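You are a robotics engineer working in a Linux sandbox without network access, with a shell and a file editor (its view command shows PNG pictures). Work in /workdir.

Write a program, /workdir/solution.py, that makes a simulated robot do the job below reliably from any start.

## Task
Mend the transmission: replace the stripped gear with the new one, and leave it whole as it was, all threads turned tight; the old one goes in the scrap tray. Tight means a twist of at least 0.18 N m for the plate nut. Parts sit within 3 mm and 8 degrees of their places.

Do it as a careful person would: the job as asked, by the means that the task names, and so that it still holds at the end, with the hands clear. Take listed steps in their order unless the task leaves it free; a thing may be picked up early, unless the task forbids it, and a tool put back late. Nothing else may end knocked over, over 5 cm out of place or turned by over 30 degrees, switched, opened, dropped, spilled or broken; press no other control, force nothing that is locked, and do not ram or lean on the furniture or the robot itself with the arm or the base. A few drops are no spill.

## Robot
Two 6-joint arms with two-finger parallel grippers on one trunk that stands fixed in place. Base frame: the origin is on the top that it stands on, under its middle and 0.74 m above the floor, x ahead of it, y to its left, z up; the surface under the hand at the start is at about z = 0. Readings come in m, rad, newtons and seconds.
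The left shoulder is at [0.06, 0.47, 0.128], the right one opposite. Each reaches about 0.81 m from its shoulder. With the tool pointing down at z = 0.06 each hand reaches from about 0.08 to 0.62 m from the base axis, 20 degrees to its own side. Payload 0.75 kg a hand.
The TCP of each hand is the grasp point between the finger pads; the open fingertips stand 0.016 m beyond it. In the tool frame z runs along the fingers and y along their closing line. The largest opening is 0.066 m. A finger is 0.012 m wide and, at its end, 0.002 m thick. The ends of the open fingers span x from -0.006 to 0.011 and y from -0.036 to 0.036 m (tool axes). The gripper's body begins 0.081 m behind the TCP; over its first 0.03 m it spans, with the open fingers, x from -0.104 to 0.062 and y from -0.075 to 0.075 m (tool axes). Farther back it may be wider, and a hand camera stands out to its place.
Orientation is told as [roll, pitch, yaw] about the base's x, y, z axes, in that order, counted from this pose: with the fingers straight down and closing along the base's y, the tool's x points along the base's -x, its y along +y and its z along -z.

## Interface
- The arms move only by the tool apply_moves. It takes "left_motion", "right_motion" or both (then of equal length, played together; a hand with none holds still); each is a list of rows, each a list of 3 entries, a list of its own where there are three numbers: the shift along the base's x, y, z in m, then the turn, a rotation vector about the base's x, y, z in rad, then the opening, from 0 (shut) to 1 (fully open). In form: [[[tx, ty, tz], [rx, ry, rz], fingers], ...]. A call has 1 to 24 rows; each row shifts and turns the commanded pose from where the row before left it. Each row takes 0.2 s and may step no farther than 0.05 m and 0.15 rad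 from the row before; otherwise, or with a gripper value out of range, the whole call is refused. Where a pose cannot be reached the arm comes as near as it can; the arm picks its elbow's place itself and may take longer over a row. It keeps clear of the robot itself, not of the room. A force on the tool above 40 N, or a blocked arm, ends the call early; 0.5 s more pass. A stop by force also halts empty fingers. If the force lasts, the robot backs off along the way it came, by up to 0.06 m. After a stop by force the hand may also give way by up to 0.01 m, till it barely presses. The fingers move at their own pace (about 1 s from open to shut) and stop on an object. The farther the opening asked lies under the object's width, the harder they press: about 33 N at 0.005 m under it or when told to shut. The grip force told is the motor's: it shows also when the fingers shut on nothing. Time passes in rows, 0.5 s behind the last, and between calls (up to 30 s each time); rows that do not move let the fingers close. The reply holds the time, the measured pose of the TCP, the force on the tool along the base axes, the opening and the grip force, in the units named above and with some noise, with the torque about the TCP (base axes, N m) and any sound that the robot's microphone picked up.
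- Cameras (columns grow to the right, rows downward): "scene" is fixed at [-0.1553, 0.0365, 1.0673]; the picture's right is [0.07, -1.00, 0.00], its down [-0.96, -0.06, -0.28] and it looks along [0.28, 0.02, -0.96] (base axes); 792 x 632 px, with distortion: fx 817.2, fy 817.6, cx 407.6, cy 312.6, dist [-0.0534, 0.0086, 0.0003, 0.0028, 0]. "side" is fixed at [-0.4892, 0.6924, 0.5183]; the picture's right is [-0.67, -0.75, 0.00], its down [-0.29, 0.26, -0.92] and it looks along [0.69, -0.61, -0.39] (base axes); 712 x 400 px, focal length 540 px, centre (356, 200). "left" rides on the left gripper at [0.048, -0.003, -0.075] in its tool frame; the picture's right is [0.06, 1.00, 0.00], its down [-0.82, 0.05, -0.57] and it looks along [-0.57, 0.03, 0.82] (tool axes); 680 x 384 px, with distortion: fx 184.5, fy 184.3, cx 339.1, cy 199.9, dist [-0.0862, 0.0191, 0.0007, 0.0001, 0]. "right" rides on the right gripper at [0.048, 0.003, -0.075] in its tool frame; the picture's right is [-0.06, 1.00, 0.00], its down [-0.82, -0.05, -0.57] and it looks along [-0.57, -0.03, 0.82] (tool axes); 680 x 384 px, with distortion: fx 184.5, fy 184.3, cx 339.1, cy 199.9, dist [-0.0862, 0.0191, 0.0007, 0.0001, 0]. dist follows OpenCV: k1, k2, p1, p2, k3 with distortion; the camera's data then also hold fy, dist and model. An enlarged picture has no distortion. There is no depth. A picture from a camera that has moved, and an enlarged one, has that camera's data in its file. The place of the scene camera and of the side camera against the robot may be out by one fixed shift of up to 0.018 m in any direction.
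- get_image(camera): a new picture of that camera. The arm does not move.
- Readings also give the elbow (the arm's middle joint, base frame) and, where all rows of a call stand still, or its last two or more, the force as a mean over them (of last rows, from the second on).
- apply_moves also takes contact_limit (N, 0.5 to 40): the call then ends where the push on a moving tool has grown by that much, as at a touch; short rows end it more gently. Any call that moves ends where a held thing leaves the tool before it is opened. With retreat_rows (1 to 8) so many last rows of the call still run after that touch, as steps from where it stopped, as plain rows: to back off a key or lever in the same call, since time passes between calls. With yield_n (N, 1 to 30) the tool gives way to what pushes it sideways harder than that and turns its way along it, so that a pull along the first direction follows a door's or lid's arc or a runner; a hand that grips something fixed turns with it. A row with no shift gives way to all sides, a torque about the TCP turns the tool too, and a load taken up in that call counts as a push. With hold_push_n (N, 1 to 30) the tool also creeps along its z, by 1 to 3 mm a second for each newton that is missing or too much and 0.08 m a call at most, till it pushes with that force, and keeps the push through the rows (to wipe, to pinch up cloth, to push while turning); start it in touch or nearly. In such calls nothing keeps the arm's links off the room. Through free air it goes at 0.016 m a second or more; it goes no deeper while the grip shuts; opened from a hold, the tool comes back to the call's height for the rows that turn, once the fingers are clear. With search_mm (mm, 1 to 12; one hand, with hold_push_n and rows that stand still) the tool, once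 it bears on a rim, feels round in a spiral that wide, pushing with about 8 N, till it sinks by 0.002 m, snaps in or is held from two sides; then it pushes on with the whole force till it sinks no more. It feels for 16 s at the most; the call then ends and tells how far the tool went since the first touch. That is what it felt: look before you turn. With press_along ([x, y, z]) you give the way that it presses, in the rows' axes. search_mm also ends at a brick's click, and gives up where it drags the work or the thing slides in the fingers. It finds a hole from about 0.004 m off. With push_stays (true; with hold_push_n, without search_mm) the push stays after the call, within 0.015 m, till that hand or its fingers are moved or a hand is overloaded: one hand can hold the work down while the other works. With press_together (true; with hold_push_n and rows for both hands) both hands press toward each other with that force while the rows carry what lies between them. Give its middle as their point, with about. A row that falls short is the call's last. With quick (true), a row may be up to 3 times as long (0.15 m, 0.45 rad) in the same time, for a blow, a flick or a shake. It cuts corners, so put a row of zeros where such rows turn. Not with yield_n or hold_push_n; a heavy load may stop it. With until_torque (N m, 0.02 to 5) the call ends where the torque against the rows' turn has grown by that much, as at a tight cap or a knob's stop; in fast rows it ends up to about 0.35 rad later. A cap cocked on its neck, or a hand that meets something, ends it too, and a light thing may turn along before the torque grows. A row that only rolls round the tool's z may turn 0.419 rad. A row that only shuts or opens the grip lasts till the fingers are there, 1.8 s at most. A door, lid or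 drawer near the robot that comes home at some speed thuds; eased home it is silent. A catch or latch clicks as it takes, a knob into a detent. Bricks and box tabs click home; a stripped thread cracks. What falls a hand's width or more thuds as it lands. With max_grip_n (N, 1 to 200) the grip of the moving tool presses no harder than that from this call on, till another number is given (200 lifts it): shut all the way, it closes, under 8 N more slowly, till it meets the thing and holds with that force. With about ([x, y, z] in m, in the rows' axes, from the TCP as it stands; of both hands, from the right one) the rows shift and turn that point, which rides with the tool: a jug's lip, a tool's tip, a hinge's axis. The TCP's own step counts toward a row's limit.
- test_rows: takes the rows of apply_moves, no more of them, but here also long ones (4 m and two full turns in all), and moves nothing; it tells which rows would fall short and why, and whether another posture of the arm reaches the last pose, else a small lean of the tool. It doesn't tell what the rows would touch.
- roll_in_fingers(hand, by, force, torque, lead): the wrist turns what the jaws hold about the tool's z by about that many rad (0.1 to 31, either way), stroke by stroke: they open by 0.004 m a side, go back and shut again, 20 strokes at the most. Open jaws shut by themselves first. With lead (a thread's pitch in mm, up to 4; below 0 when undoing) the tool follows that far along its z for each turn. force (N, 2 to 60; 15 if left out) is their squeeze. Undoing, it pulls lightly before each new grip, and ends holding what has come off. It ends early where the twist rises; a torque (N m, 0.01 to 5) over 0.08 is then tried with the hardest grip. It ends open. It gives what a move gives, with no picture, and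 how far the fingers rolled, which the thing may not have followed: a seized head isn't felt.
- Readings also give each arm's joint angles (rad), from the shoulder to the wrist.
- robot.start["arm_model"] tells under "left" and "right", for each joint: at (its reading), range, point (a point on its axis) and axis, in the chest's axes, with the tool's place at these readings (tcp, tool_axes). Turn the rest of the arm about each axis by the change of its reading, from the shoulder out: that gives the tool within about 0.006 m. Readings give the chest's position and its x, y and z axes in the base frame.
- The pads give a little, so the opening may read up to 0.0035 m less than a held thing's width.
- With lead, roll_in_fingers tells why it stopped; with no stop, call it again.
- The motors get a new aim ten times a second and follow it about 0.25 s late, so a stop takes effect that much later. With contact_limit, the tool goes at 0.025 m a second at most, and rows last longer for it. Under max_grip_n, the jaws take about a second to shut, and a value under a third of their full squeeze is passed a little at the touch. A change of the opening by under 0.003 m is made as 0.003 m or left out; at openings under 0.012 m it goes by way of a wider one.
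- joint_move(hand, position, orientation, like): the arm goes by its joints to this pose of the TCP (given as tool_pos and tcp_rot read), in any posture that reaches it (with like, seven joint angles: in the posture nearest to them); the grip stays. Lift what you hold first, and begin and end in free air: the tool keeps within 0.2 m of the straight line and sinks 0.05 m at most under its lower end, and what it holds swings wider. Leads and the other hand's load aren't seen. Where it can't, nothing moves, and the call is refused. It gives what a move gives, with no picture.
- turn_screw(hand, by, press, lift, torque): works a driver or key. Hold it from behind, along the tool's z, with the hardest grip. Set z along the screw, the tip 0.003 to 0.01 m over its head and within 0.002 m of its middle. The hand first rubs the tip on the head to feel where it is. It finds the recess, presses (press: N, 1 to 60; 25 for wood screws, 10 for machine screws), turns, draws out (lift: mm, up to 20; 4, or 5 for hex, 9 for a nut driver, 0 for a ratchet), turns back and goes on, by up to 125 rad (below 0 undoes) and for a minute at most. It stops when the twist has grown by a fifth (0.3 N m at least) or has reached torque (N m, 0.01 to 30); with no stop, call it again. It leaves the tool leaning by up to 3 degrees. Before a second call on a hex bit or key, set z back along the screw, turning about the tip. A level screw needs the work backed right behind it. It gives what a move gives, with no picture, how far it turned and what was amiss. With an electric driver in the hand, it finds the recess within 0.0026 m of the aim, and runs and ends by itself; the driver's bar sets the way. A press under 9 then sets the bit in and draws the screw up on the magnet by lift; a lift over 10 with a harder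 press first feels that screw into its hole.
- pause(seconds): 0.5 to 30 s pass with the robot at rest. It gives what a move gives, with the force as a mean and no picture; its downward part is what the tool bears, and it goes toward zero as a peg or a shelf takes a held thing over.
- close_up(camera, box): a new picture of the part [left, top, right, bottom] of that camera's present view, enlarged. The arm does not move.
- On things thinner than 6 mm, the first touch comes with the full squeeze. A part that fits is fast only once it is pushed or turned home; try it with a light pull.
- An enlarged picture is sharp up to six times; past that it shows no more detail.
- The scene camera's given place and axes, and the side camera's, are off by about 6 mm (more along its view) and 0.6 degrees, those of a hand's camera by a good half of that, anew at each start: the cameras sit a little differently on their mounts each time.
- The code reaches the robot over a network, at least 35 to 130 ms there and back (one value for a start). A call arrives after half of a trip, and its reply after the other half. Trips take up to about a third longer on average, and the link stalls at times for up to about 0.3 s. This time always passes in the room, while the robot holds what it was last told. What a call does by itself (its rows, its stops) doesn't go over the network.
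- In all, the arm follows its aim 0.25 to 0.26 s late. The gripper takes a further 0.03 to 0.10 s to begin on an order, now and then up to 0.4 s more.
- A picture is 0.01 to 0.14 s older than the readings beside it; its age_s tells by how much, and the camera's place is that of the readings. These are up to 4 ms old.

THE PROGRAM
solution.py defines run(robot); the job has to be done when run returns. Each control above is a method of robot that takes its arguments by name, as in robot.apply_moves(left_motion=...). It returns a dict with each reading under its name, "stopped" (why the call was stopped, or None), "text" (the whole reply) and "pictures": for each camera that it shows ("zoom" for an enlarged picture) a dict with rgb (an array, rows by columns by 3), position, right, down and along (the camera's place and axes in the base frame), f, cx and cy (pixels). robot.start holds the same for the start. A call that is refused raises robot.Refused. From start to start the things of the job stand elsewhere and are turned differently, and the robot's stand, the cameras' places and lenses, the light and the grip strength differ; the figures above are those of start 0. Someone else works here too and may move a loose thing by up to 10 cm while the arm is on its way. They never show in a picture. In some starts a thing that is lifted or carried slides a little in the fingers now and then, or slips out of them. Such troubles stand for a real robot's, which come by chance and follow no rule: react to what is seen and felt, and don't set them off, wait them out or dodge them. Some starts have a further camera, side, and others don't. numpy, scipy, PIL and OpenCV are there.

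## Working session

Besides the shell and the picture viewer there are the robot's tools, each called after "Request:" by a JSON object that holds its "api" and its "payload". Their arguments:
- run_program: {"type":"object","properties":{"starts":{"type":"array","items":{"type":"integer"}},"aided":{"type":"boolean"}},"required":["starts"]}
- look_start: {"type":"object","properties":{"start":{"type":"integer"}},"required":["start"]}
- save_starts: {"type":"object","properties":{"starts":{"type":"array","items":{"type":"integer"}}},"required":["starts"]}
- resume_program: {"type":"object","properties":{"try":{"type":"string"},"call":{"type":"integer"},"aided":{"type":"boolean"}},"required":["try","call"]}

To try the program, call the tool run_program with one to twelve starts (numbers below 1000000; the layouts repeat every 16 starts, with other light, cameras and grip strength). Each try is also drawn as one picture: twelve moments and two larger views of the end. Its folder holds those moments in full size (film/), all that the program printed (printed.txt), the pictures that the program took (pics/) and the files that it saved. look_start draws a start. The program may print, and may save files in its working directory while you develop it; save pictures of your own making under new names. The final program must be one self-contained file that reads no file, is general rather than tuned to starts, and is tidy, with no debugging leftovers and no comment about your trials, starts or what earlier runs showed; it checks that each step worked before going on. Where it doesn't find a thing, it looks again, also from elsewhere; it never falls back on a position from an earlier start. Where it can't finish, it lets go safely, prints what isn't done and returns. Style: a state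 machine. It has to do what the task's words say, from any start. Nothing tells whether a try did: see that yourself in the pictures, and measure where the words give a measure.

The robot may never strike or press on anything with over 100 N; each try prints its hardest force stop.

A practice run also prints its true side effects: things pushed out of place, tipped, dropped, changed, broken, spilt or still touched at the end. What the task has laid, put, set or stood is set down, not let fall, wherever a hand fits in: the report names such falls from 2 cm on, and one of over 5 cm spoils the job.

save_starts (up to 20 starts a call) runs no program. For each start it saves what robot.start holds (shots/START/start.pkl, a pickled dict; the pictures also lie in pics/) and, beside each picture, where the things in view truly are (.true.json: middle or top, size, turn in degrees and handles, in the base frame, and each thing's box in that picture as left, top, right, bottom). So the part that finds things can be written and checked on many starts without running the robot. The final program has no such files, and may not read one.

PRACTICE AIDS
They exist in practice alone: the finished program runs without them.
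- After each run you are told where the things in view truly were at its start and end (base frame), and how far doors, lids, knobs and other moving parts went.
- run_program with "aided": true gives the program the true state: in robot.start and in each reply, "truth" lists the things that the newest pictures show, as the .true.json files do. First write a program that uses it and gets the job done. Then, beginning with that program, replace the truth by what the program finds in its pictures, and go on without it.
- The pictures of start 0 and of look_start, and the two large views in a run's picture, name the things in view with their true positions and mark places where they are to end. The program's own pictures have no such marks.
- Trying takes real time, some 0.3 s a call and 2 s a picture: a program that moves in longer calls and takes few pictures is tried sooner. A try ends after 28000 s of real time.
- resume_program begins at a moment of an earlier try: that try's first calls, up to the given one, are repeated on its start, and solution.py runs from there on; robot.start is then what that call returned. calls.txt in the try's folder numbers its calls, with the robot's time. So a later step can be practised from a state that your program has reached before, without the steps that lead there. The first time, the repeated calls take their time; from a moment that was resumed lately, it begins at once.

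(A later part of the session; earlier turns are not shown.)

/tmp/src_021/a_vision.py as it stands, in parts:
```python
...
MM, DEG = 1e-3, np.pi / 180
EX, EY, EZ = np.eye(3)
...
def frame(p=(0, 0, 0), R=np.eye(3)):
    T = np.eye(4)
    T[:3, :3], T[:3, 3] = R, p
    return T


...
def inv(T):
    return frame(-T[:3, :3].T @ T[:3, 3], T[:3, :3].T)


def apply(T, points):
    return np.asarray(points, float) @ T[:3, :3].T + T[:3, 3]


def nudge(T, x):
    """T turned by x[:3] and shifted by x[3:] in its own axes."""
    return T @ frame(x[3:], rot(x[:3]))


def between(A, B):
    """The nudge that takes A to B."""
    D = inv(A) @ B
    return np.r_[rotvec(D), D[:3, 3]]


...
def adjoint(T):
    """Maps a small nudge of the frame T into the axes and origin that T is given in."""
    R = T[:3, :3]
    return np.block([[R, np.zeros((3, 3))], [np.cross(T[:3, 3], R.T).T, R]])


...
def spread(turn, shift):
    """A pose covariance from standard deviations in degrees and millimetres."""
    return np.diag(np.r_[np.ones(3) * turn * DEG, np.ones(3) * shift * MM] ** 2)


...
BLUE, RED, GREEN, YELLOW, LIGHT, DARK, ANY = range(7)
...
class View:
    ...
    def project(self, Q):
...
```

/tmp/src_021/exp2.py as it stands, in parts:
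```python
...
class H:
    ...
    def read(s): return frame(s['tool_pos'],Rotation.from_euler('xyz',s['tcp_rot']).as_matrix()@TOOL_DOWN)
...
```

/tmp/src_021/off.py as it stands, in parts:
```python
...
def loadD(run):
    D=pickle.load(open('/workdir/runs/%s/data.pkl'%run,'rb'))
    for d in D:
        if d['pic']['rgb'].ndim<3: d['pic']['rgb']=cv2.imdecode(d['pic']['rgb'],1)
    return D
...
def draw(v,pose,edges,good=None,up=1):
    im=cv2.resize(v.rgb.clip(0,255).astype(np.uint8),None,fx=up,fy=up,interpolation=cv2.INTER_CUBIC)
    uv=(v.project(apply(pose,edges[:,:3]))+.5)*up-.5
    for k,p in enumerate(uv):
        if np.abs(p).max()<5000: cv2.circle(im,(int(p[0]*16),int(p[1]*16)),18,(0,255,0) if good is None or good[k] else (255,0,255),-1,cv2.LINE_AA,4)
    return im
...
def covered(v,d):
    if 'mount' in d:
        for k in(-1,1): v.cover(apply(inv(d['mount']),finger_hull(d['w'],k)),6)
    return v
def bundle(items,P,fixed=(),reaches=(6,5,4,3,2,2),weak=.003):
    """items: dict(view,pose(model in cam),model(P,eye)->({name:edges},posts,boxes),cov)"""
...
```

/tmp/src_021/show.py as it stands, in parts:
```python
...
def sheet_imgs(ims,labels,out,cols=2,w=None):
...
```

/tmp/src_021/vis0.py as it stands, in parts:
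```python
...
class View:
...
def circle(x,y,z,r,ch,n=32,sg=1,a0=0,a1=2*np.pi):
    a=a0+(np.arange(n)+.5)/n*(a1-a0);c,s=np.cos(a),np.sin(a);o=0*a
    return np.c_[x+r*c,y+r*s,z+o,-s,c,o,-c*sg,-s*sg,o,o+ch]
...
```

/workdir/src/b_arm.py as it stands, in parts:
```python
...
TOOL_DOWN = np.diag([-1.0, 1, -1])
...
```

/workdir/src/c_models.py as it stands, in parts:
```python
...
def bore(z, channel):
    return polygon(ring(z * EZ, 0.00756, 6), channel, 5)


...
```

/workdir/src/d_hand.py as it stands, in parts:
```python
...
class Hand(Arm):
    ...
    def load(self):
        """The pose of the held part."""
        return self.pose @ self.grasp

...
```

```bash
cd /workdir && cat src/dev.py src/off2.py src/off.py /tmp/k.py; cat mk.sh; cat src/stats.py src/look.py; ls runs | tail -30
```

```text
# ---- development hooks
import pickle, time, os, sys, traceback
LOG = open('log.txt', 'w', buffering=1)
DATA, MOVES, FITS, PICS = [], [], [], {}
BASE = [0]
np.set_printoptions(suppress=True, linewidth=200)
def say(*a): print(*a, file=LOG)
def num(robot): return BASE[0] + robot._n
def where():
    f = sys._getframe(2); names = []
    while f and len(names) < 3:
        if f.f_code.co_name == 'run': break
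        if f.f_code.co_name not in ('play', '<module>', 'logged', 'wrapped', 'move', 'state'): names.append(f.f_code.co_name)
        f = f.f_back
    return '<'.join(names)
def eul(T): return (Rotation.from_matrix(T[:3, :3]).as_euler('xyz') / DEG).round(1)
def mm(T): return (T[:3, 3] * 1e3).round(1)
_take = Arm.take_reply
def logged(s, o):
    _take(s, o); T = s.pose
    ex = [l for l in o['text'].split('\n') if not l.startswith(('left_', 'right_', 'chest', 'time', 'left joints allow', 'right joints allow', 'truth', 'stops so far'))]
    lag = (s.command[:3, 3] - s['tool_pos']) * 1e3 if hasattr(s, 'command') else np.zeros(3)
    say(num(s.robot), s.side[0], where(), 't%.0f' % o['time_s'], mm(T), eul(T[:3, :3] @ TOOL_DOWN), *(('load', mm(s.load), eul(s.load)) if getattr(s, 'part', None) else ()),
        'lag', lag.round(1), 'F', s['contact_force'], 'Mz', s['moment'][2], 'w', s['width'], s['finger_force'], ex or '')
Arm.take_reply = logged
_play = Arm.play
def play(s, rows, *a, **k):
    before = s.q; out = _play(s, rows, *a, **k)
    MOVES.append(dict(side=s.side, before=before, rows=np.array(rows[-3:]), q=s.q, drift=s.drift, friction=s.friction, adrift=s.adrift, F=s['contact_force'], M=s['moment'], where=where(), held=s.part and s.part.name, ok=out, n=num(s.robot)))
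    return out
Arm.play = play
_fit = Fit.__init__
def fit_init(s, *a, **k): _fit(s, *a, **k); FITS.append(s)
Fit.__init__ = fit_init
_view = View.__init__
def view_init(s, p): _view(s, p); s.pic = p
View.__init__ = view_init
UNIT = np.r_[[DEG] * 3, [MM] * 3]
def spy(cls, name):
    inner = getattr(cls, name)
    def wrapped(me, *a, **k):
        s = me if cls is Hand else me.hand
        FITS.clear(); T = s.pose; before = dict(mount=s.mount, grasp=s.grasp, cov=s.cov.copy(), true=T); t = time.time()
        part = a[0] if a and isinstance(a[0], Thing) else s.part
        out = inner(me, *a, **k)
        if not FITS: return out
        f = max(FITS, key=lambda f: f.merit)
        if name == 'sight_held': extra = 'grasp %s %s change %s' % (mm(s.grasp), eul(TOOL_DOWN @ s.grasp[:3, :3]), (between(before['grasp'], s.grasp) / UNIT).round(1))
        elif name == 'calibrate_camera': extra = str((between(before['mount'], s.mount) / UNIT).round(1))
        elif name == 'foot_on_rig': extra = 'proud %s %s' % (out and round((out - part.foot) * 1e3, 1), eul(f.view.pose @ f.pose))
        else: extra = 'moved %s %s' % (((s.pose - T)[:3, 3] * 1e3).round(1), (between(T, s.pose)[:3] / DEG).round(2))
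        ok = out is not None and out is not False
        if name == 'sight_lying' and ok: extra += ' at %s %s off %s' % (mm(out), eul(out)[2], mm(out - a[1]))
        if name == 'sight_fixed' and sys._getframe(1).f_code.co_name == 'sight_lying': return out
        say(num(s.robot), '   ', name, part.name if part else '', ok, 'share %.2f n %d strain %.1f fits %d %.1fs' % (f.share, f.count, f.strain, len(FITS), time.time() - t), extra)
        pic = dict(f.view.pic); pic['rgb'] = cv2.imencode('.jpg', pic['rgb'], [cv2.IMWRITE_JPEG_QUALITY, 97, cv2.IMWRITE_JPEG_SAMPLING_FACTOR, cv2.IMWRITE_JPEG_SAMPLING_FACTOR_444])[1]
        DATA.append(dict(before, tag=name + ' ' + (part.name if part else ''), side=s.side, n=num(s.robot), pic=pic, covered=np.packbits(f.view.covered), pose=f.pose, edges=f.edges, good=getattr(f, 'good', None), ok=ok, w=s['width'], q=s.q,
                         args=[x for x in a if isinstance(x, (np.ndarray, float))], fitted=[p.name for p in JOB.bench.fitted], rig=JOB.bench.rig.pose, after=s.pose))
        return out
    setattr(cls, name, wrapped)
for name in ('calibrate_camera', 'sight_fixed', 'sight_lying', 'sight_held'): spy(Hand, name)
spy(Job, 'foot_on_rig')
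def snapshot(job, state):
    b = job.bench
    thing = lambda t: {k: v for k, v in t.__dict__.items() if k in ('pose', 'place', 'home', 'spot', 'side', 'heading', 'jammed', 'shunned')}
    return dict(state=state, n=num(job.robot), pics=PICS, hands={k: dict({a: v for a, v in h.__dict__.items() if a not in ('robot', 'part', 'lens')}, part=h.part and h.part.name, reply={a: v for a, v in h.reply.items() if a != 'pictures'}) for k, h in job.hands.items()},
                parts={k: thing(p) for k, p in b.parts.items()}, tray=thing(b.tray), rig=thing(b.rig), bench={k: v for k, v in b.__dict__.items() if k not in ('parts', 'tray', 'rig')},
                job=dict({k: v for k, v in job.__dict__.items() if k not in ('robot', 'hands', 'bench') and not callable(v)}, calls={k: v.__name__ for k, v in job.__dict__.items() if callable(v) and k != 'robot'}, hand=job.hand.side, part=job.part and job.part.name))
def restore(robot, S):
    global JOB
    job = JOB = Job.__new__(Job); job.robot = robot; job.hands = {}; PICS.update(S['pics']); BASE[0] = S['n'] - 1
    for k, d in S['hands'].items():
        h = job.hands[k] = Hand.__new__(Hand); h.__dict__.update(d); h.robot = robot; h.lens = View(PICS[k])
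    b = job.bench = Bench(job.hands.values()); b.__dict__.update(S['bench']); b.tray.__dict__.update(S['tray']); b.rig.__dict__.update(S['rig'])
    for k, d in S['parts'].items(): b.parts[k].__dict__.update(d)
    for h in job.hands.values(): h.part = b.parts.get(h.part)
    job.stage, job.failed = job.choose, None; job.__dict__.update(S['job']); job.__dict__.update({k: getattr(job, v) for k, v in S['job'].get('calls', {}).items()}); job.__dict__.pop('calls', None)
    job.hand = job.hands[job.hand]; job.part = b.parts.get(job.part)
    for h in job.hands.values():
        if h is job.hand and 'time_s' in robot.start and h.side + '_width' in robot.start: h.take_reply(robot.start)
    return job
STATES = []
def watch(name):
    inner = getattr(Job, name)
    def state(job):
        say('=====', num(job.robot), name, job.part.name if job.part else '')
        S = snapshot(job, name); S['pics'] = None; STATES.append(pickle.dumps(S))
        if STOP(job, name): raise SystemExit
        try: return inner(job)
        except (Trouble, job.robot.Refused) as e: say('!!!!!', num(job.robot), name, e); raise
    state.__name__ = name; setattr(Job, name, state)
STOP = lambda job, name: False
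def watch_all():
    for name in 'wake find_rig calibrate take_stock choose find grip_on_rig unscrew lift_off pick_up check_grasp park shed scrap fit press_home tighten check_seat inspect recover give_up'.split():
        if hasattr(Job, name): watch(name)
def load_state(run, n, state=None):
    pics, states = pickle.load(open('/workdir/runs/%s/states.pkl' % run, 'rb'))
    S = [S for S in map(pickle.loads, states) if S['n'] == n and state in (None, S['state'])][0]; S['pics'] = pics
    return S
def szoom(robot, cam, p, h, tag=''):
    if cam not in PICS: return
    v = View(PICS[cam]); box = v.box_round(np.array(p) + h * np.vstack([np.eye(3), -np.eye(3)]))
    if box: DATA.append(dict(tag=tag, side=cam, pic=robot.close_up(camera=cam, box=box)['pictures']['zoom'], n=num(robot)))
def guarded(body):
    def run(robot):
        watch_all(); t = time.time()
        try: body(robot)
        except SystemExit: pass
        except Exception: say(traceback.format_exc()); print(traceback.format_exc()[-1500:])
        finally:
            pickle.dump(DATA, open('data.pkl', 'wb')); pickle.dump(MOVES, open('moves.pkl', 'wb')); pickle.dump((PICS, STATES), open('states.pkl', 'wb'))
            print('calls', num(robot), 'real %.0f s' % (time.time() - t))
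    return run
def fresh(robot):
    global JOB
    PICS.update(robot.start['pictures']); JOB = Job(robot); JOB.run(JOB.wake)
def resumed(run, n, state=None):
    def body(robot):
        S = load_state(run, n, state); job = restore(robot, S); job.run(getattr(job, S['state']))
    return body
run = guarded(fresh)
import pickle,sys,json,time
sys.path.insert(0,'/workdir/src')
for f in('a_vision','b_arm','c_models','d_hand','e_bench','f_job'): exec(compile(open('/workdir/src/%s.py'%f).read(),f,'exec'))
s=open('/workdir/src/off.py').read();exec(s[s.index('from show'):s.index('from scipy.optimize')])
import pickle,sys,json
sys.path.insert(0,'/workdir/src')
exec(open('/workdir/src/a_vision.py').read())
from show import sheet_imgs
np.set_printoptions(suppress=True,linewidth=200,precision=4)
RIG=upright([.14,.06,0])
def loadD(run):
    D=pickle.load(open('/workdir/runs/%s/data.pkl'%run,'rb'))
    for d in D:
        if d['pic']['rgb'].ndim<3: d['pic']['rgb']=cv2.imdecode(d['pic']['rgb'],1)
    return D
def view_of(D,i):
    d=D[i];v=View(d['pic'])
    if 'true' in d:
        v.pose=d['true']@d['mount']
        for j in (i,i-1):
            if 'fit' in D[j] and np.allclose(D[j]['read'],d['read'],atol=3e-3): v.pose=D[j]['fit'];break
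    return v
def rect(v,c,half,n=600,grid=True,gain=1.0):
    s=(np.arange(n)+.5)/n*2*half-half
    P=np.stack(np.broadcast_arrays(c[0]+s[None,:],c[1]-s[:,None],c[2]),-1)
    im=(255*(v.sample(v.pixel(P)).clip(0,255)/255)**(1/gain)).astype(np.uint8).copy()
    if grid:
        for r in np.arange(.005,half,.005): cv2.circle(im,(n//2*16-8,n//2*16-8),int(r/half*n/2*16),(0,255,0),1,cv2.LINE_AA,4)
    return im
def draw(v,pose,edges,good=None,up=1):
    im=cv2.resize(v.rgb.clip(0,255).astype(np.uint8),None,fx=up,fy=up,interpolation=cv2.INTER_CUBIC)
    uv=(v.project(apply(pose,edges[:,:3]))+.5)*up-.5
    for k,p in enumerate(uv):
        if np.abs(p).max()<5000: cv2.circle(im,(int(p[0]*16),int(p[1]*16)),18,(0,255,0) if good is None or good[k] else (255,0,255),-1,cv2.LINE_AA,4)
    return im
from scipy.optimize import least_squares
def finger_hull(w,s,x0=.0025):
    A=np.array([x0+.005,s*w/2,.016]);B=A-[.01,0,0];C=A+[0,s*.002,0]
    return np.array([A,B,C,C+.08*np.array([.192,s*.466,-1]),B+.08*np.array([-.354,0,-1]),B+.08*np.array([-.354,s*.466,-1])])
def covered(v,d):
    if 'mount' in d:
        for k in(-1,1): v.cover(apply(inv(d['mount']),finger_hull(d['w'],k)),6)
    return v
def bundle(items,P,fixed=(),reaches=(6,5,4,3,2,2),weak=.003):
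    """items: dict(view,pose(model in cam),model(P,eye)->({name:edges},posts,boxes),cov)"""
    names=[k for k in P if k not in fixed];P=dict(P);P0=dict(P)
    for it in items: it.setdefault('prior',it['pose'].copy());it.pop('dX',None)
    for reach in reaches:
        Hs=np.zeros((len(names),)*2);gs=np.zeros(len(names));back=[];stats={}
        for it in items:
            v=it['view'];eye=inv(it['pose'])[:3,3];G,posts,boxes=it['model'](P,eye)
            E=np.vstack(list(G.values()));lab=np.concatenate([[k]*len(e) for k,e in G.items()]);E=np.c_[E,np.arange(len(E))]
            E=unhidden(E,eye,posts,boxes);uv,al,n=in_picture(v,it['pose'],E);seen=v.shows(uv);E,uv,al,n=E[seen],uv[seen],al[seen],n[seen]
            off=find_edges(v,uv,al,n,E[:,9].astype(int),reach);ok=~np.isnan(off);idx=E[:,10].astype(int);tg=uv+np.nan_to_num(off)[:,None]*n
            def res(Pq,pose): return ((v.project(apply(pose,np.vstack(list(it['model'](Pq,eye)[0].values()))[idx,:3]))-tg)*n).sum(1)
            r=res(P,it['pose']);w=ok*(1+(r/(.35*reach))**2)**-2*it.get('weight',1)
            pts=lambda Pq:np.vstack(list(it['model'](Pq,eye)[0].values()))[:,:3]
            X0=pts(P)
            if 'dX' not in it or len(names)<15: it['dX']=np.array([pts({**P,k:P[k]+1e-6})-X0 for k in names])
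            rs=lambda X,pose:((v.project(apply(pose,X[...,idx,:]))-tg)*n).sum(-1)
            Jp=((rs(X0+it['dX'],it['pose'])-r)/1e-6).T
            Jc=np.array([(rs(X0,nudge(it['pose'],1e-6*e))-r)/1e-6 for e in np.eye(6)]).T
            K=np.linalg.inv(it['cov']);A=Jc.T@(w[:,None]*Jc)+K;B=Jc.T@(w[:,None]*Jp);a=Jc.T@(w*r)+K@between(it['prior'],it['pose'])
            Ai=np.linalg.inv(A);Hs+=Jp.T@(w[:,None]*Jp)-B.T@Ai@B;gs+=Jp.T@(w*r)-B.T@Ai@a;back.append((Ai,B,a))
            it['E'],it['good']=E,ok&(np.abs(r)<.7)
            for k in G: stats.setdefault(k,[]).append(np.where(ok,r,np.nan)[lab[idx]==k])
        sc=np.array([.3 if k.startswith('a') else weak for k in names]);Hs+=np.diag(1/sc**2);gs+=np.array([P[k]-P0[k] for k in names])/sc**2
        dp=-np.linalg.solve(Hs,gs)
        for k,x in zip(names,dp): P[k]+=x
        for it,(Ai,B,a) in zip(items,back): it['pose']=nudge(it['pose'],-Ai@(a+B@dp))
    sd=np.sqrt(np.diag(np.linalg.inv(Hs)))
    print('  '.join('%s %.2f±%.2f'%((k,P[k]/DEG,s/DEG) if k.startswith('a') else (k,P[k]*1e3,s*1e3)) for k,s in zip(names,sd)))
    for k,rs in stats.items():
        r=np.concatenate(rs)
        if len(r): print('   %-12s n %4d found %.2f good %.2f med %.2f'%(k,len(r),np.mean(~np.isnan(r)),np.mean(np.abs(r)<.7),np.nanmedian(r)))
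    return P
def teeth(c,n,tip,root,wt,wr,phase,ch,side=1,k=1):
    a=phase+np.arange(n)*2*np.pi/n;E=[]
    for t in a:
        T=upright(c,t);p=[np.array(x) for x in([root,-wr,0],[tip,-wt,0],[tip,wt,0],[root,wr,0])]
        for i in(0,1,2):
            u,w=p[i],p[i+1];E.append(moved(T,line(u,w,side*np.cross(EZ,w-u)/np.linalg.norm(w-u),ch,1)))
    return np.vstack(E)
def rounded_side(eye,a,b,out,top,bottom,r,ch,n):
    # silhouette of a slab's rounded side from a to b (xy), facing out
    a,b=np.array([*a,0.]),np.array([*b,0.]);d=(eye-a)@out
    z=top-r if d<0 else bottom+r;nrm=np.array([eye[2]-z,-(d+r)]);nrm/=np.linalg.norm(nrm)
    s=out*r*(nrm[0]-1)+EZ*(z+r*nrm[1])
    return line(a+s,b+s,-out,ch,n)
def cog(z,n,tip,root,wt,wr,phase,ch,side=1,k=1):
    C=np.vstack([apply(upright([0,0,z],phase+i*2*np.pi/n),[[root,-wr,0],[tip,-wt,0],[tip,wt,0],[root,wr,0]]) for i in range(n)])
    return polygon(C,ch,k,side)
def drum(eye,r,z0,z1,ch,n=24):
    a0=np.arctan2(eye[1],eye[0]);ph=np.arccos(min(1,r/np.hypot(*eye[:2])))
    E={'far':circle(z1*EZ,r,ch,n,arc=(a0+ph,a0+2*np.pi-ph)),'near':circle(z0*EZ,r,ch,n,arc=(a0-ph*.9,a0+ph*.9))}
    o=[np.array([np.cos(a),np.sin(a),0]) for a in(a0-ph,a0+ph)]
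    E['sides']=np.vstack([line(r*u+z0*EZ,r*u+z1*EZ,-u,ch,4) for u in o]);E['rim']=(a0-ph,a0+ph);return E
exec(open('/workdir/src/off2.py').read())
ims=[];tags=[]
for run in ('024_start117','024_start119','021_start104','024_start115'):
    D=loadD(run); K=[d for d in D if d['tag']=='sight_held keeper']
    for d in (K[0],K[-1]):
        v=View(d['pic']); uv=v.project(apply(d['pose'],d['edges'][:,:3])); c=uv.mean(0); h=int(0.62*np.ptp(uv[:,1]))
        up=400/(2*h)
        im=cv2.getRectSubPix(v.rgb.astype(np.uint8),(2*h,2*h),tuple(map(float,c))); im=cv2.resize(im,(400,400),interpolation=cv2.INTER_CUBIC)
        im=(255*(im/255)**.7).astype(np.uint8)
        for p,g in zip(uv,d['good']): q=(p-c)*up+200; cv2.circle(im,(int(q[0]),int(q[1])),1,(255,255,0) if g else (255,0,255),-1)
        ims.append(im); tags.append('%s %d %.1f'%(run[-3:],d['n'],(Rotation.from_matrix(TOOL_DOWN@(d['mount']@d['pose'])[:3,:3]).as_euler('xyz')/DEG)[1]))
sheet_imgs(ims,tags,'/tmp/s.png',4,400)
#!/bin/bash
# mk.sh [extra...]: dev build; mk.sh final: the plain program
cd /workdir; P="src/a_vision.py src/b_arm.py src/c_models.py src/d_hand.py src/e_bench.py src/f_job.py"
if [ "$1" = final ]; then cat $P > solution.py; else cat $P src/dev.py "$@" > solution.py; fi
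python3 -m py_compile solution.py && wc -l solution.py
import sys,re,glob,numpy as np
for f in sorted(sum([glob.glob('/workdir/runs/%s*/log.txt'%a) for a in sys.argv[1:]],[])):
    out=[];cur=None;tr=[];peak=0;settles=0;proud=[];mz=[]
    for l in open(f):
        w=l.split()
        if not w: continue
        if w[0]=='=====':
            cur=dict(state=w[2],part=' '.join(w[3:]),jig=0,slide=0,settle=0,back=0,n=w[1],mz=0,strokes=0); out.append(cur)
        elif w[0]=='!!!!!': tr.append(' '.join(w[1:])[:90].replace('the right arm was stopped: stopped in','').replace('the left arm was stopped: stopped in',''))
        elif len(w)>3 and w[1] in 'lr' and cur:
            if w[2].startswith('jiggle'): cur['jig']+=1
            if w[2].startswith('settle'): cur['settle']+=1; settles+=1
            if w[2]=='fit' and cur['slide']: cur['back']+=1; cur['slide']=0
            if w[2].startswith('slide_down'): cur['slide']+=1
            if w[2].startswith(('twist<tighten','twist<unscrew')): cur['strokes']+=1
            F=np.array(eval(re.search(r'F (\[.*?\])',l).group(1))); peak=max(peak,np.linalg.norm(F))
            if 'torque_up' in w[2]: cur['mz']=max(cur['mz'],float(re.search(r'Mz (\S+)',l).group(1)))
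            if 'passed its limit' in l: tr.append(w[0]+' FORCE '+w[2])
        elif 'foot_on_rig' in l and cur['state']=='check_seat': proud.append(re.search(r'proud (\S+)',l).group(1))
    print(f.split('/')[-2],'peak %.0f settles %d'%(peak,settles),'fit(j/b):',' '.join('%s:%d/%d'%(c['part'][:2]+c['part'][-1],c['jig'],c['back']) for c in out if c['state']=='fit' and (c['jig'] or c['back'])),
      '| tight',' '.join('%d:%.2f'%(c['strokes'],c['mz']) for c in out if c['state']=='tighten'),'| proud',' '.join(proud))
    for t in tr: print('     ',t)
exec(open('/workdir/src/off2.py').read())
D=loadD(sys.argv[1])
if len(sys.argv)==2: print([(d['n'],d['tag'],d.get('ok')) for d in D])
else:
    sel=[d for a in sys.argv[4:] for d in D if str(d['n'])==a]
    ims=[]
    for d in sel:
        v=View(d['pic'])
        if 'edges' in d:
            im=draw(v,d['pose'],d['edges'],d['good'] if d['good'] is not None and len(d['good'])==len(d['edges']) else None)
            c=np.unpackbits(d['covered'])[:v.covered.size].reshape(v.covered.shape);im[(c>0)&(cv2.erode(c,np.ones((3,3)))==0)]=(255,255,0)
        else: im=v.rgb
        ims.append(im)
    sheet_imgs(ims,['%s %s'%(d['n'],d['tag']) for d in sel],'/tmp/s.png',int(sys.argv[2]),int(sys.argv[3]) or None)
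020_start27
020_start31
020_start40
020_start44
021_start100
021_start101
021_start102
021_start103
021_start104
021_start105
021_start106
021_start107
021_start108
021_start109
021_start110
021_start111
022_start109
023_start109
024_start109
024_start112
024_start113
024_start114
024_start115
024_start116
024_start117
024_start118
024_start119
024_start120
024_start121
024_start122
```

```bash
cd /workdir && python3 /tmp/k.py
```

```text
(no output)
```

View /tmp/s.png

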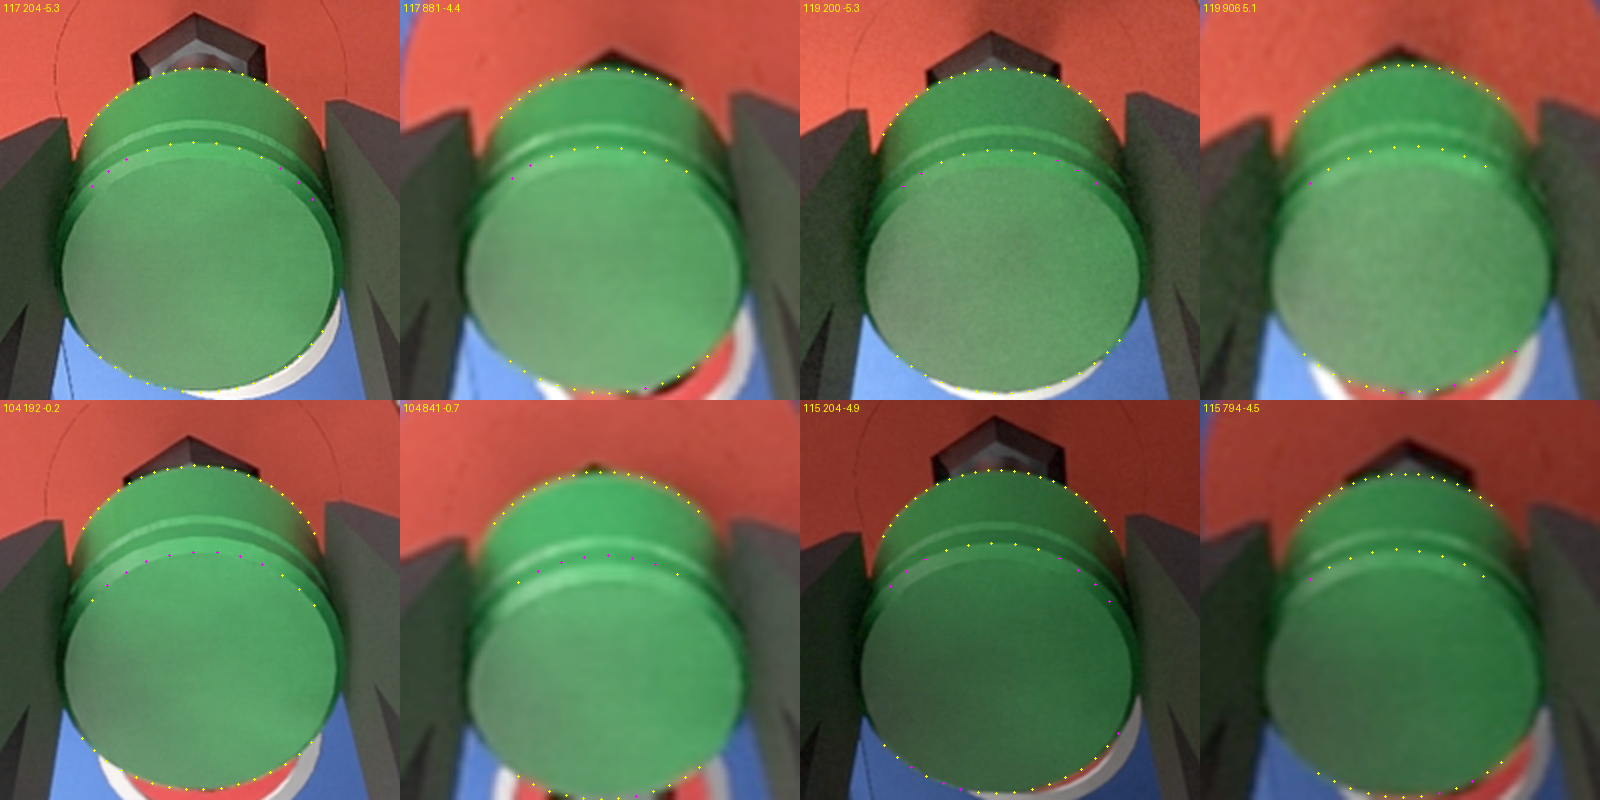

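```bash
cd /workdir && cat > /tmp/k2.py <<'EOF'
exec(open('/workdir/src/off2.py').read())
import glob
s=open('/workdir/src/off.py').read();exec(s[s.index('from scipy.optimize'):s.index('def finger_hull')]);exec(s[s.index('def bundle'):s.index('def teeth')])
K=[]
for f in sorted(glob.glob('/workdir/runs/02[14]_start*')):
    run=f.split('/')[-1]
    D=loadD(run); K+=[dict(d,run=run) for d in D if d['tag']=='sight_held keeper']
pickle.dump(K,open('/tmp/K.pkl','wb'))
print(len(K))
EOF
python3 /tmp/k2.py
cat > /tmp/k3.py <<'EOF'
exec(open('/workdir/src/off2.py').read())
s=open('/workdir/src/off.py').read();exec(s[s.index('def bundle'):s.index('def teeth')])
K=pickle.load(open('/tmp/K.pkl','rb'))
def vw(d):
    v=View(d['pic']); v.covered=np.unpackbits(d['covered'])[:v.covered.size].reshape(v.covered.shape).copy(); return v
def model(P,eye):
    t=np.arctan2(eye[1],eye[0]); h=np.arccos(min(1,.011/np.hypot(*eye[:2])))
    return dict(far=circle(P['zf']*EZ,P['rf'],GREEN,28,arc=(t+h,t+2*np.pi-h)),foot=circle(P['z0']*EZ,P['r'],GREEN,24,arc=(t-.9*h,t+.9*h)),
      ch=circle(P['zc']*EZ,P['rc'],LIGHT,16,arc=(t-.7*h,t+.7*h)), step=circle(P['zs']*EZ,P['rs'],LIGHT,16,arc=(t-.7*h,t+.7*h))),[],[]
items=[]
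seen=set()
for d in K:
    if d['run'] in seen: continue
    seen.add(d['run'])
    g=d['grasp']; axes=adjoint(frame(R=g[:3,:3].T))
    print(d['run'],(g[:3,3]*1e3).round(1),(Rotation.from_matrix(TOOL_DOWN@g[:3,:3]).as_euler('xyz')/DEG).round(1), ((d['mount']@d['pose'])[:3,3]*1e3).round(1))
    items.append(dict(view=vw(d),pose=inv(d['mount'])@g,model=model,cov=axes@spread([.3,.3,10],[1,.5,.7])@axes.T))
P=dict(r=.011,z0=.0005,rf=.011,zf=.0145,rc=.011,zc=.0145,rs=.011,zs=.0105)
P=bundle(items,P,fixed=('r','z0'),reaches=(9,7,6,5,4,3,2,2))
ims=[draw(it['view'],it['pose'],it['E'],it['good']) for it in items[:8]]
sheet_imgs(ims,list(map(str,range(8))),'/tmp/s.png',4,400)
for it,d in zip(items,K): pass
print([ (between(it['prior'],it['pose'])/np.r_[[DEG]*3,[MM]*3]).round(1) for it in items][:8])
EOF
python3 /tmp/k3.py
```

```text
133
021_start100 [ 0.8  0.  18.3] [ 0.   0.3 -0.1] [ 0.6  0.1 18.6]
021_start101 [ 0.   0.  20.5] [ 0.1 -0.   0.1] [-0.1 -0.  20.9]
021_start102 [-0.6  0.  16.8] [-0.1 -0.4 -0.3] [-1.1  0.  16.8]
021_start103 [ 1.1  0.  22.8] [-0.1  0.4  0.1] [ 0.9 -0.1 22.1]
021_start104 [ 0.1  0.  19.5] [0.  0.1 0.2] [-0.2 -0.1 19.8]
021_start105 [-0.6  0.  18.9] [ 0.4 -0.1  0.2] [-0.9 -0.  19.4]
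021_start106 [-0.5  0.  17.5] [ 0.5 -0.2 -0.4] [-0.8 -0.  18.1]
021_start107 [-0.9  0.  19.1] [-0.1 -0.1  0. ] [-1.2 -0.1 19.7]
021_start108 [-0.5  0.  18.5] [ 0.3 -0.  -0.3] [-0.5 -0.1 19.1]
021_start109 [-1.1  0.  20. ] [ 0.2 -0.3  0.2] [-1.4 -0.  20.5]
021_start110 [-0.4  0.  18.5] [ 0.2 -0.1 -0. ] [-0.3 -0.  18.9]
021_start111 [-0.2  0.  18.7] [-0.2 -0.2 -0.2] [-0.2 -0.1 19. ]
024_start109 [ 1.6  0.  20.4] [ 0.3  0.2 -0.1] [ 1.2 -0.1 20. ]
024_start112 [-0.   0.  20.2] [-0.   0.3  0.3] [-0.4 -0.  20.1]
024_start113 [ 0.6  0.  19.8] [-0.4  0.2  0.2] [ 0.6 -0.1 20.1]
024_start114 [ 0.1  0.  19.9] [-0.2  0.1 -0.2] [-0.3 -0.1 19.2]
024_start115 [ 0.2  0.  20.2] [0.1 0.2 0.3] [ 0.  -0.1 20.1]
024_start116 [-0.2  0.  18.4] [ 0.1  0.  -0.4] [-0.8 -0.1 19.2]
024_start117 [ 0.3  0.  17.8] [-0.   0.   0.3] [ 0.1 -0.  17.4]
024_start118 [-0.1  0.  19.4] [ 0.1 -0.  -0.3] [-0.7 -0.2 20.1]
024_start119 [ 0.   0.  17.5] [ 0.1  0.1 -0.2] [-0.6 -0.  17.5]
024_start120 [-0.  0. 19.] [0.1 0.  0.1] [-0.1 -0.1 19.4]
024_start121 [ 0.4  0.  18.3] [-0.  -0.  -0.1] [ 0.2 -0.1 18.7]
024_start122 [ 0.2  0.  19.2] [-0.1  0.   0.1] [-0.2 -0.1 20. ]
rf 11.01±0.07  zf 14.20±0.12  rc 11.07±0.05  zc 14.09±0.14  rs 11.05±0.05  zs 10.31±0.13
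   far          n  389 found 1.00 good 0.93 med -0.00
   foot         n  518 found 1.00 good 0.95 med 0.02
   ch           n  346 found 1.00 good 1.00 med 0.01
   step         n  367 found 0.99 good 0.98 med -0.00
[array([ 0.1, -0.1, -0.3,  0.2,  0.1, -0.1]), array([ 0.1,  0.1,  0.1, -0. , -0. , -0. ]), array([-0. ,  0.1, -0.3,  0.3,  0. , -0.2]), array([-0.1, -0.2,  1. ,  0.1, -0. , -0. ]), array([-0. ,  0.2,  0.1,  0.2, -0. , -0.1]), array([-0.1,  0.1,  0.5,  0.1, -0. , -0.1]), array([-0. ,  0.1,  0.5,  0.1, -0. , -0.2]), array([ 0. , -0.1,  0.2,  0. , -0.1, -0.1])]
```

View /tmp/s.png

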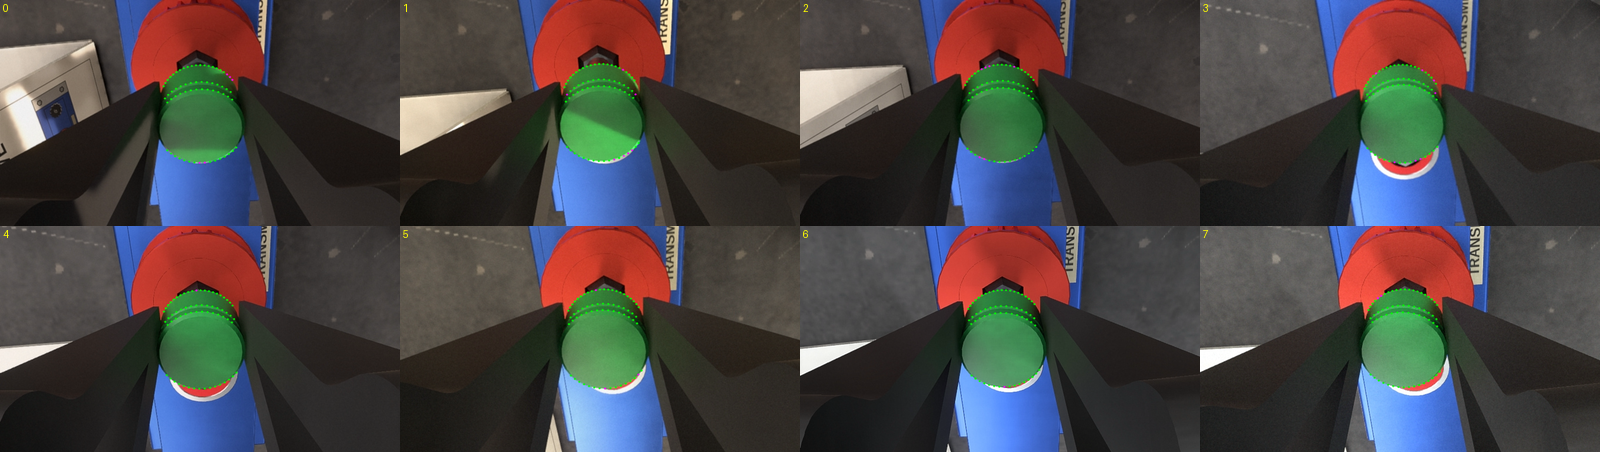

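```bash
cd /workdir && cat > /tmp/k4.py <<'EOF'
exec(open('/workdir/src/off2.py').read())
import glob
s=open('/workdir/src/off.py').read();exec(s[s.index('def bundle'):s.index('def teeth')])
A=[]
for f in sorted(glob.glob('/workdir/runs/02[14]_start*')):
    run=f.split('/')[-1]
    D=pickle.load(open(f+'/data.pkl','rb')); A+=[dict(d,run=run) for d in D if d['tag'].split(' ')[-1] in('keeper','pulley','spacer')]
pickle.dump(A,open('/tmp/A.pkl','wb'))
def vw(d):
    p=dict(d['pic']);p['rgb']=cv2.imdecode(p['rgb'],1)
    v=View(p); v.covered=np.unpackbits(d['covered'])[:v.covered.size].reshape(v.covered.shape).copy(); return v
ims=[]
for name,P,col in(('pulley',dict(r=.0213,z0=.0002,rf=.0213,zf=.0173,rc=.0213,zc=.0173,zb=.0176),RED),('spacer',dict(r=.0105,z0=.0005,rf=.0105,zf=.0097,rc=.0105,zc=.0097,zb=.0102),YELLOW)):
    def model(P,eye):
        t=np.arctan2(eye[1],eye[0]); h=np.arccos(min(1,P0['r']/np.hypot(*eye[:2])))
        return dict(far=circle(P['zf']*EZ,P['rf'],col,28,arc=(t+h,t+2*np.pi-h)),foot=circle(P['z0']*EZ,P['r'],col,24,arc=(t-.9*h,t+.9*h)),
          ch=circle(P['zc']*EZ,P['rc'],LIGHT,16,arc=(t-h,t+h)), bore=bore(P['zb'],DARK) if name=='pulley' else circle(P['zb']*EZ,.00815,ANY,24)),[],[]
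    P0=dict(P);items=[];seen=set()
    for d in A:
        if d['run'] in seen or d['tag']!='sight_held '+name: continue
        seen.add(d['run']); g=d['grasp']; axes=adjoint(frame(R=g[:3,:3].T))
        yaw=between(g,d['mount']@d['pose'])[2]
        items.append(dict(view=vw(d),pose=inv(d['mount'])@nudge(g,[0,0,yaw,0,0,0]),model=model,cov=axes@spread([.3,.3,10],[1,.5,.7])@axes.T))
    P=bundle(items,P,fixed=('r','z0'),reaches=(7,6,5,4,3,2,2))
    for it in items[:4]:
        v=it['view'];uv=v.project(apply(it['pose'],it['E'][:,:3])); c=uv.mean(0); h=int(0.66*np.ptp(uv,axis=0).max()); up=400/(2*h)
        im=cv2.getRectSubPix(v.rgb.astype(np.uint8),(2*h,2*h),tuple(map(float,c))); im=cv2.resize(im,(400,400),interpolation=cv2.INTER_CUBIC)
        im=(255*(im/255)**.7).astype(np.uint8)
        for p,g in zip(uv,it['good']): q=(p-c)*up+200; cv2.circle(im,(int(q[0]),int(q[1])),1,(0,255,255) if g else (255,0,255),-1)
        ims.append(im)
sheet_imgs(ims,list(map(str,range(8))),'/tmp/s.png',4,400)
EOF
python3 /tmp/k4.py
```

```text
rf 21.17±0.10  zf 18.24±0.15  rc 21.42±0.06  zc 17.85±0.20  zb 18.18±0.08
   far          n  381 found 0.96 good 0.93 med 0.01
   foot         n  575 found 0.96 good 0.85 med -0.03
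   ch           n  282 found 0.95 good 0.88 med 0.01
   bore         n  720 found 0.81 good 0.77 med 0.09
rf 10.47±0.07  zf 9.98±0.12  rc 10.52±0.06  zc 9.89±0.15  zb 10.74±0.05
   far          n  394 found 0.96 good 0.84 med -0.01
   foot         n  500 found 0.97 good 0.95 med -0.01
   ch           n  250 found 0.96 good 0.96 med 0.01
   bore         n  562 found 0.99 good 0.61 med 0.15
```

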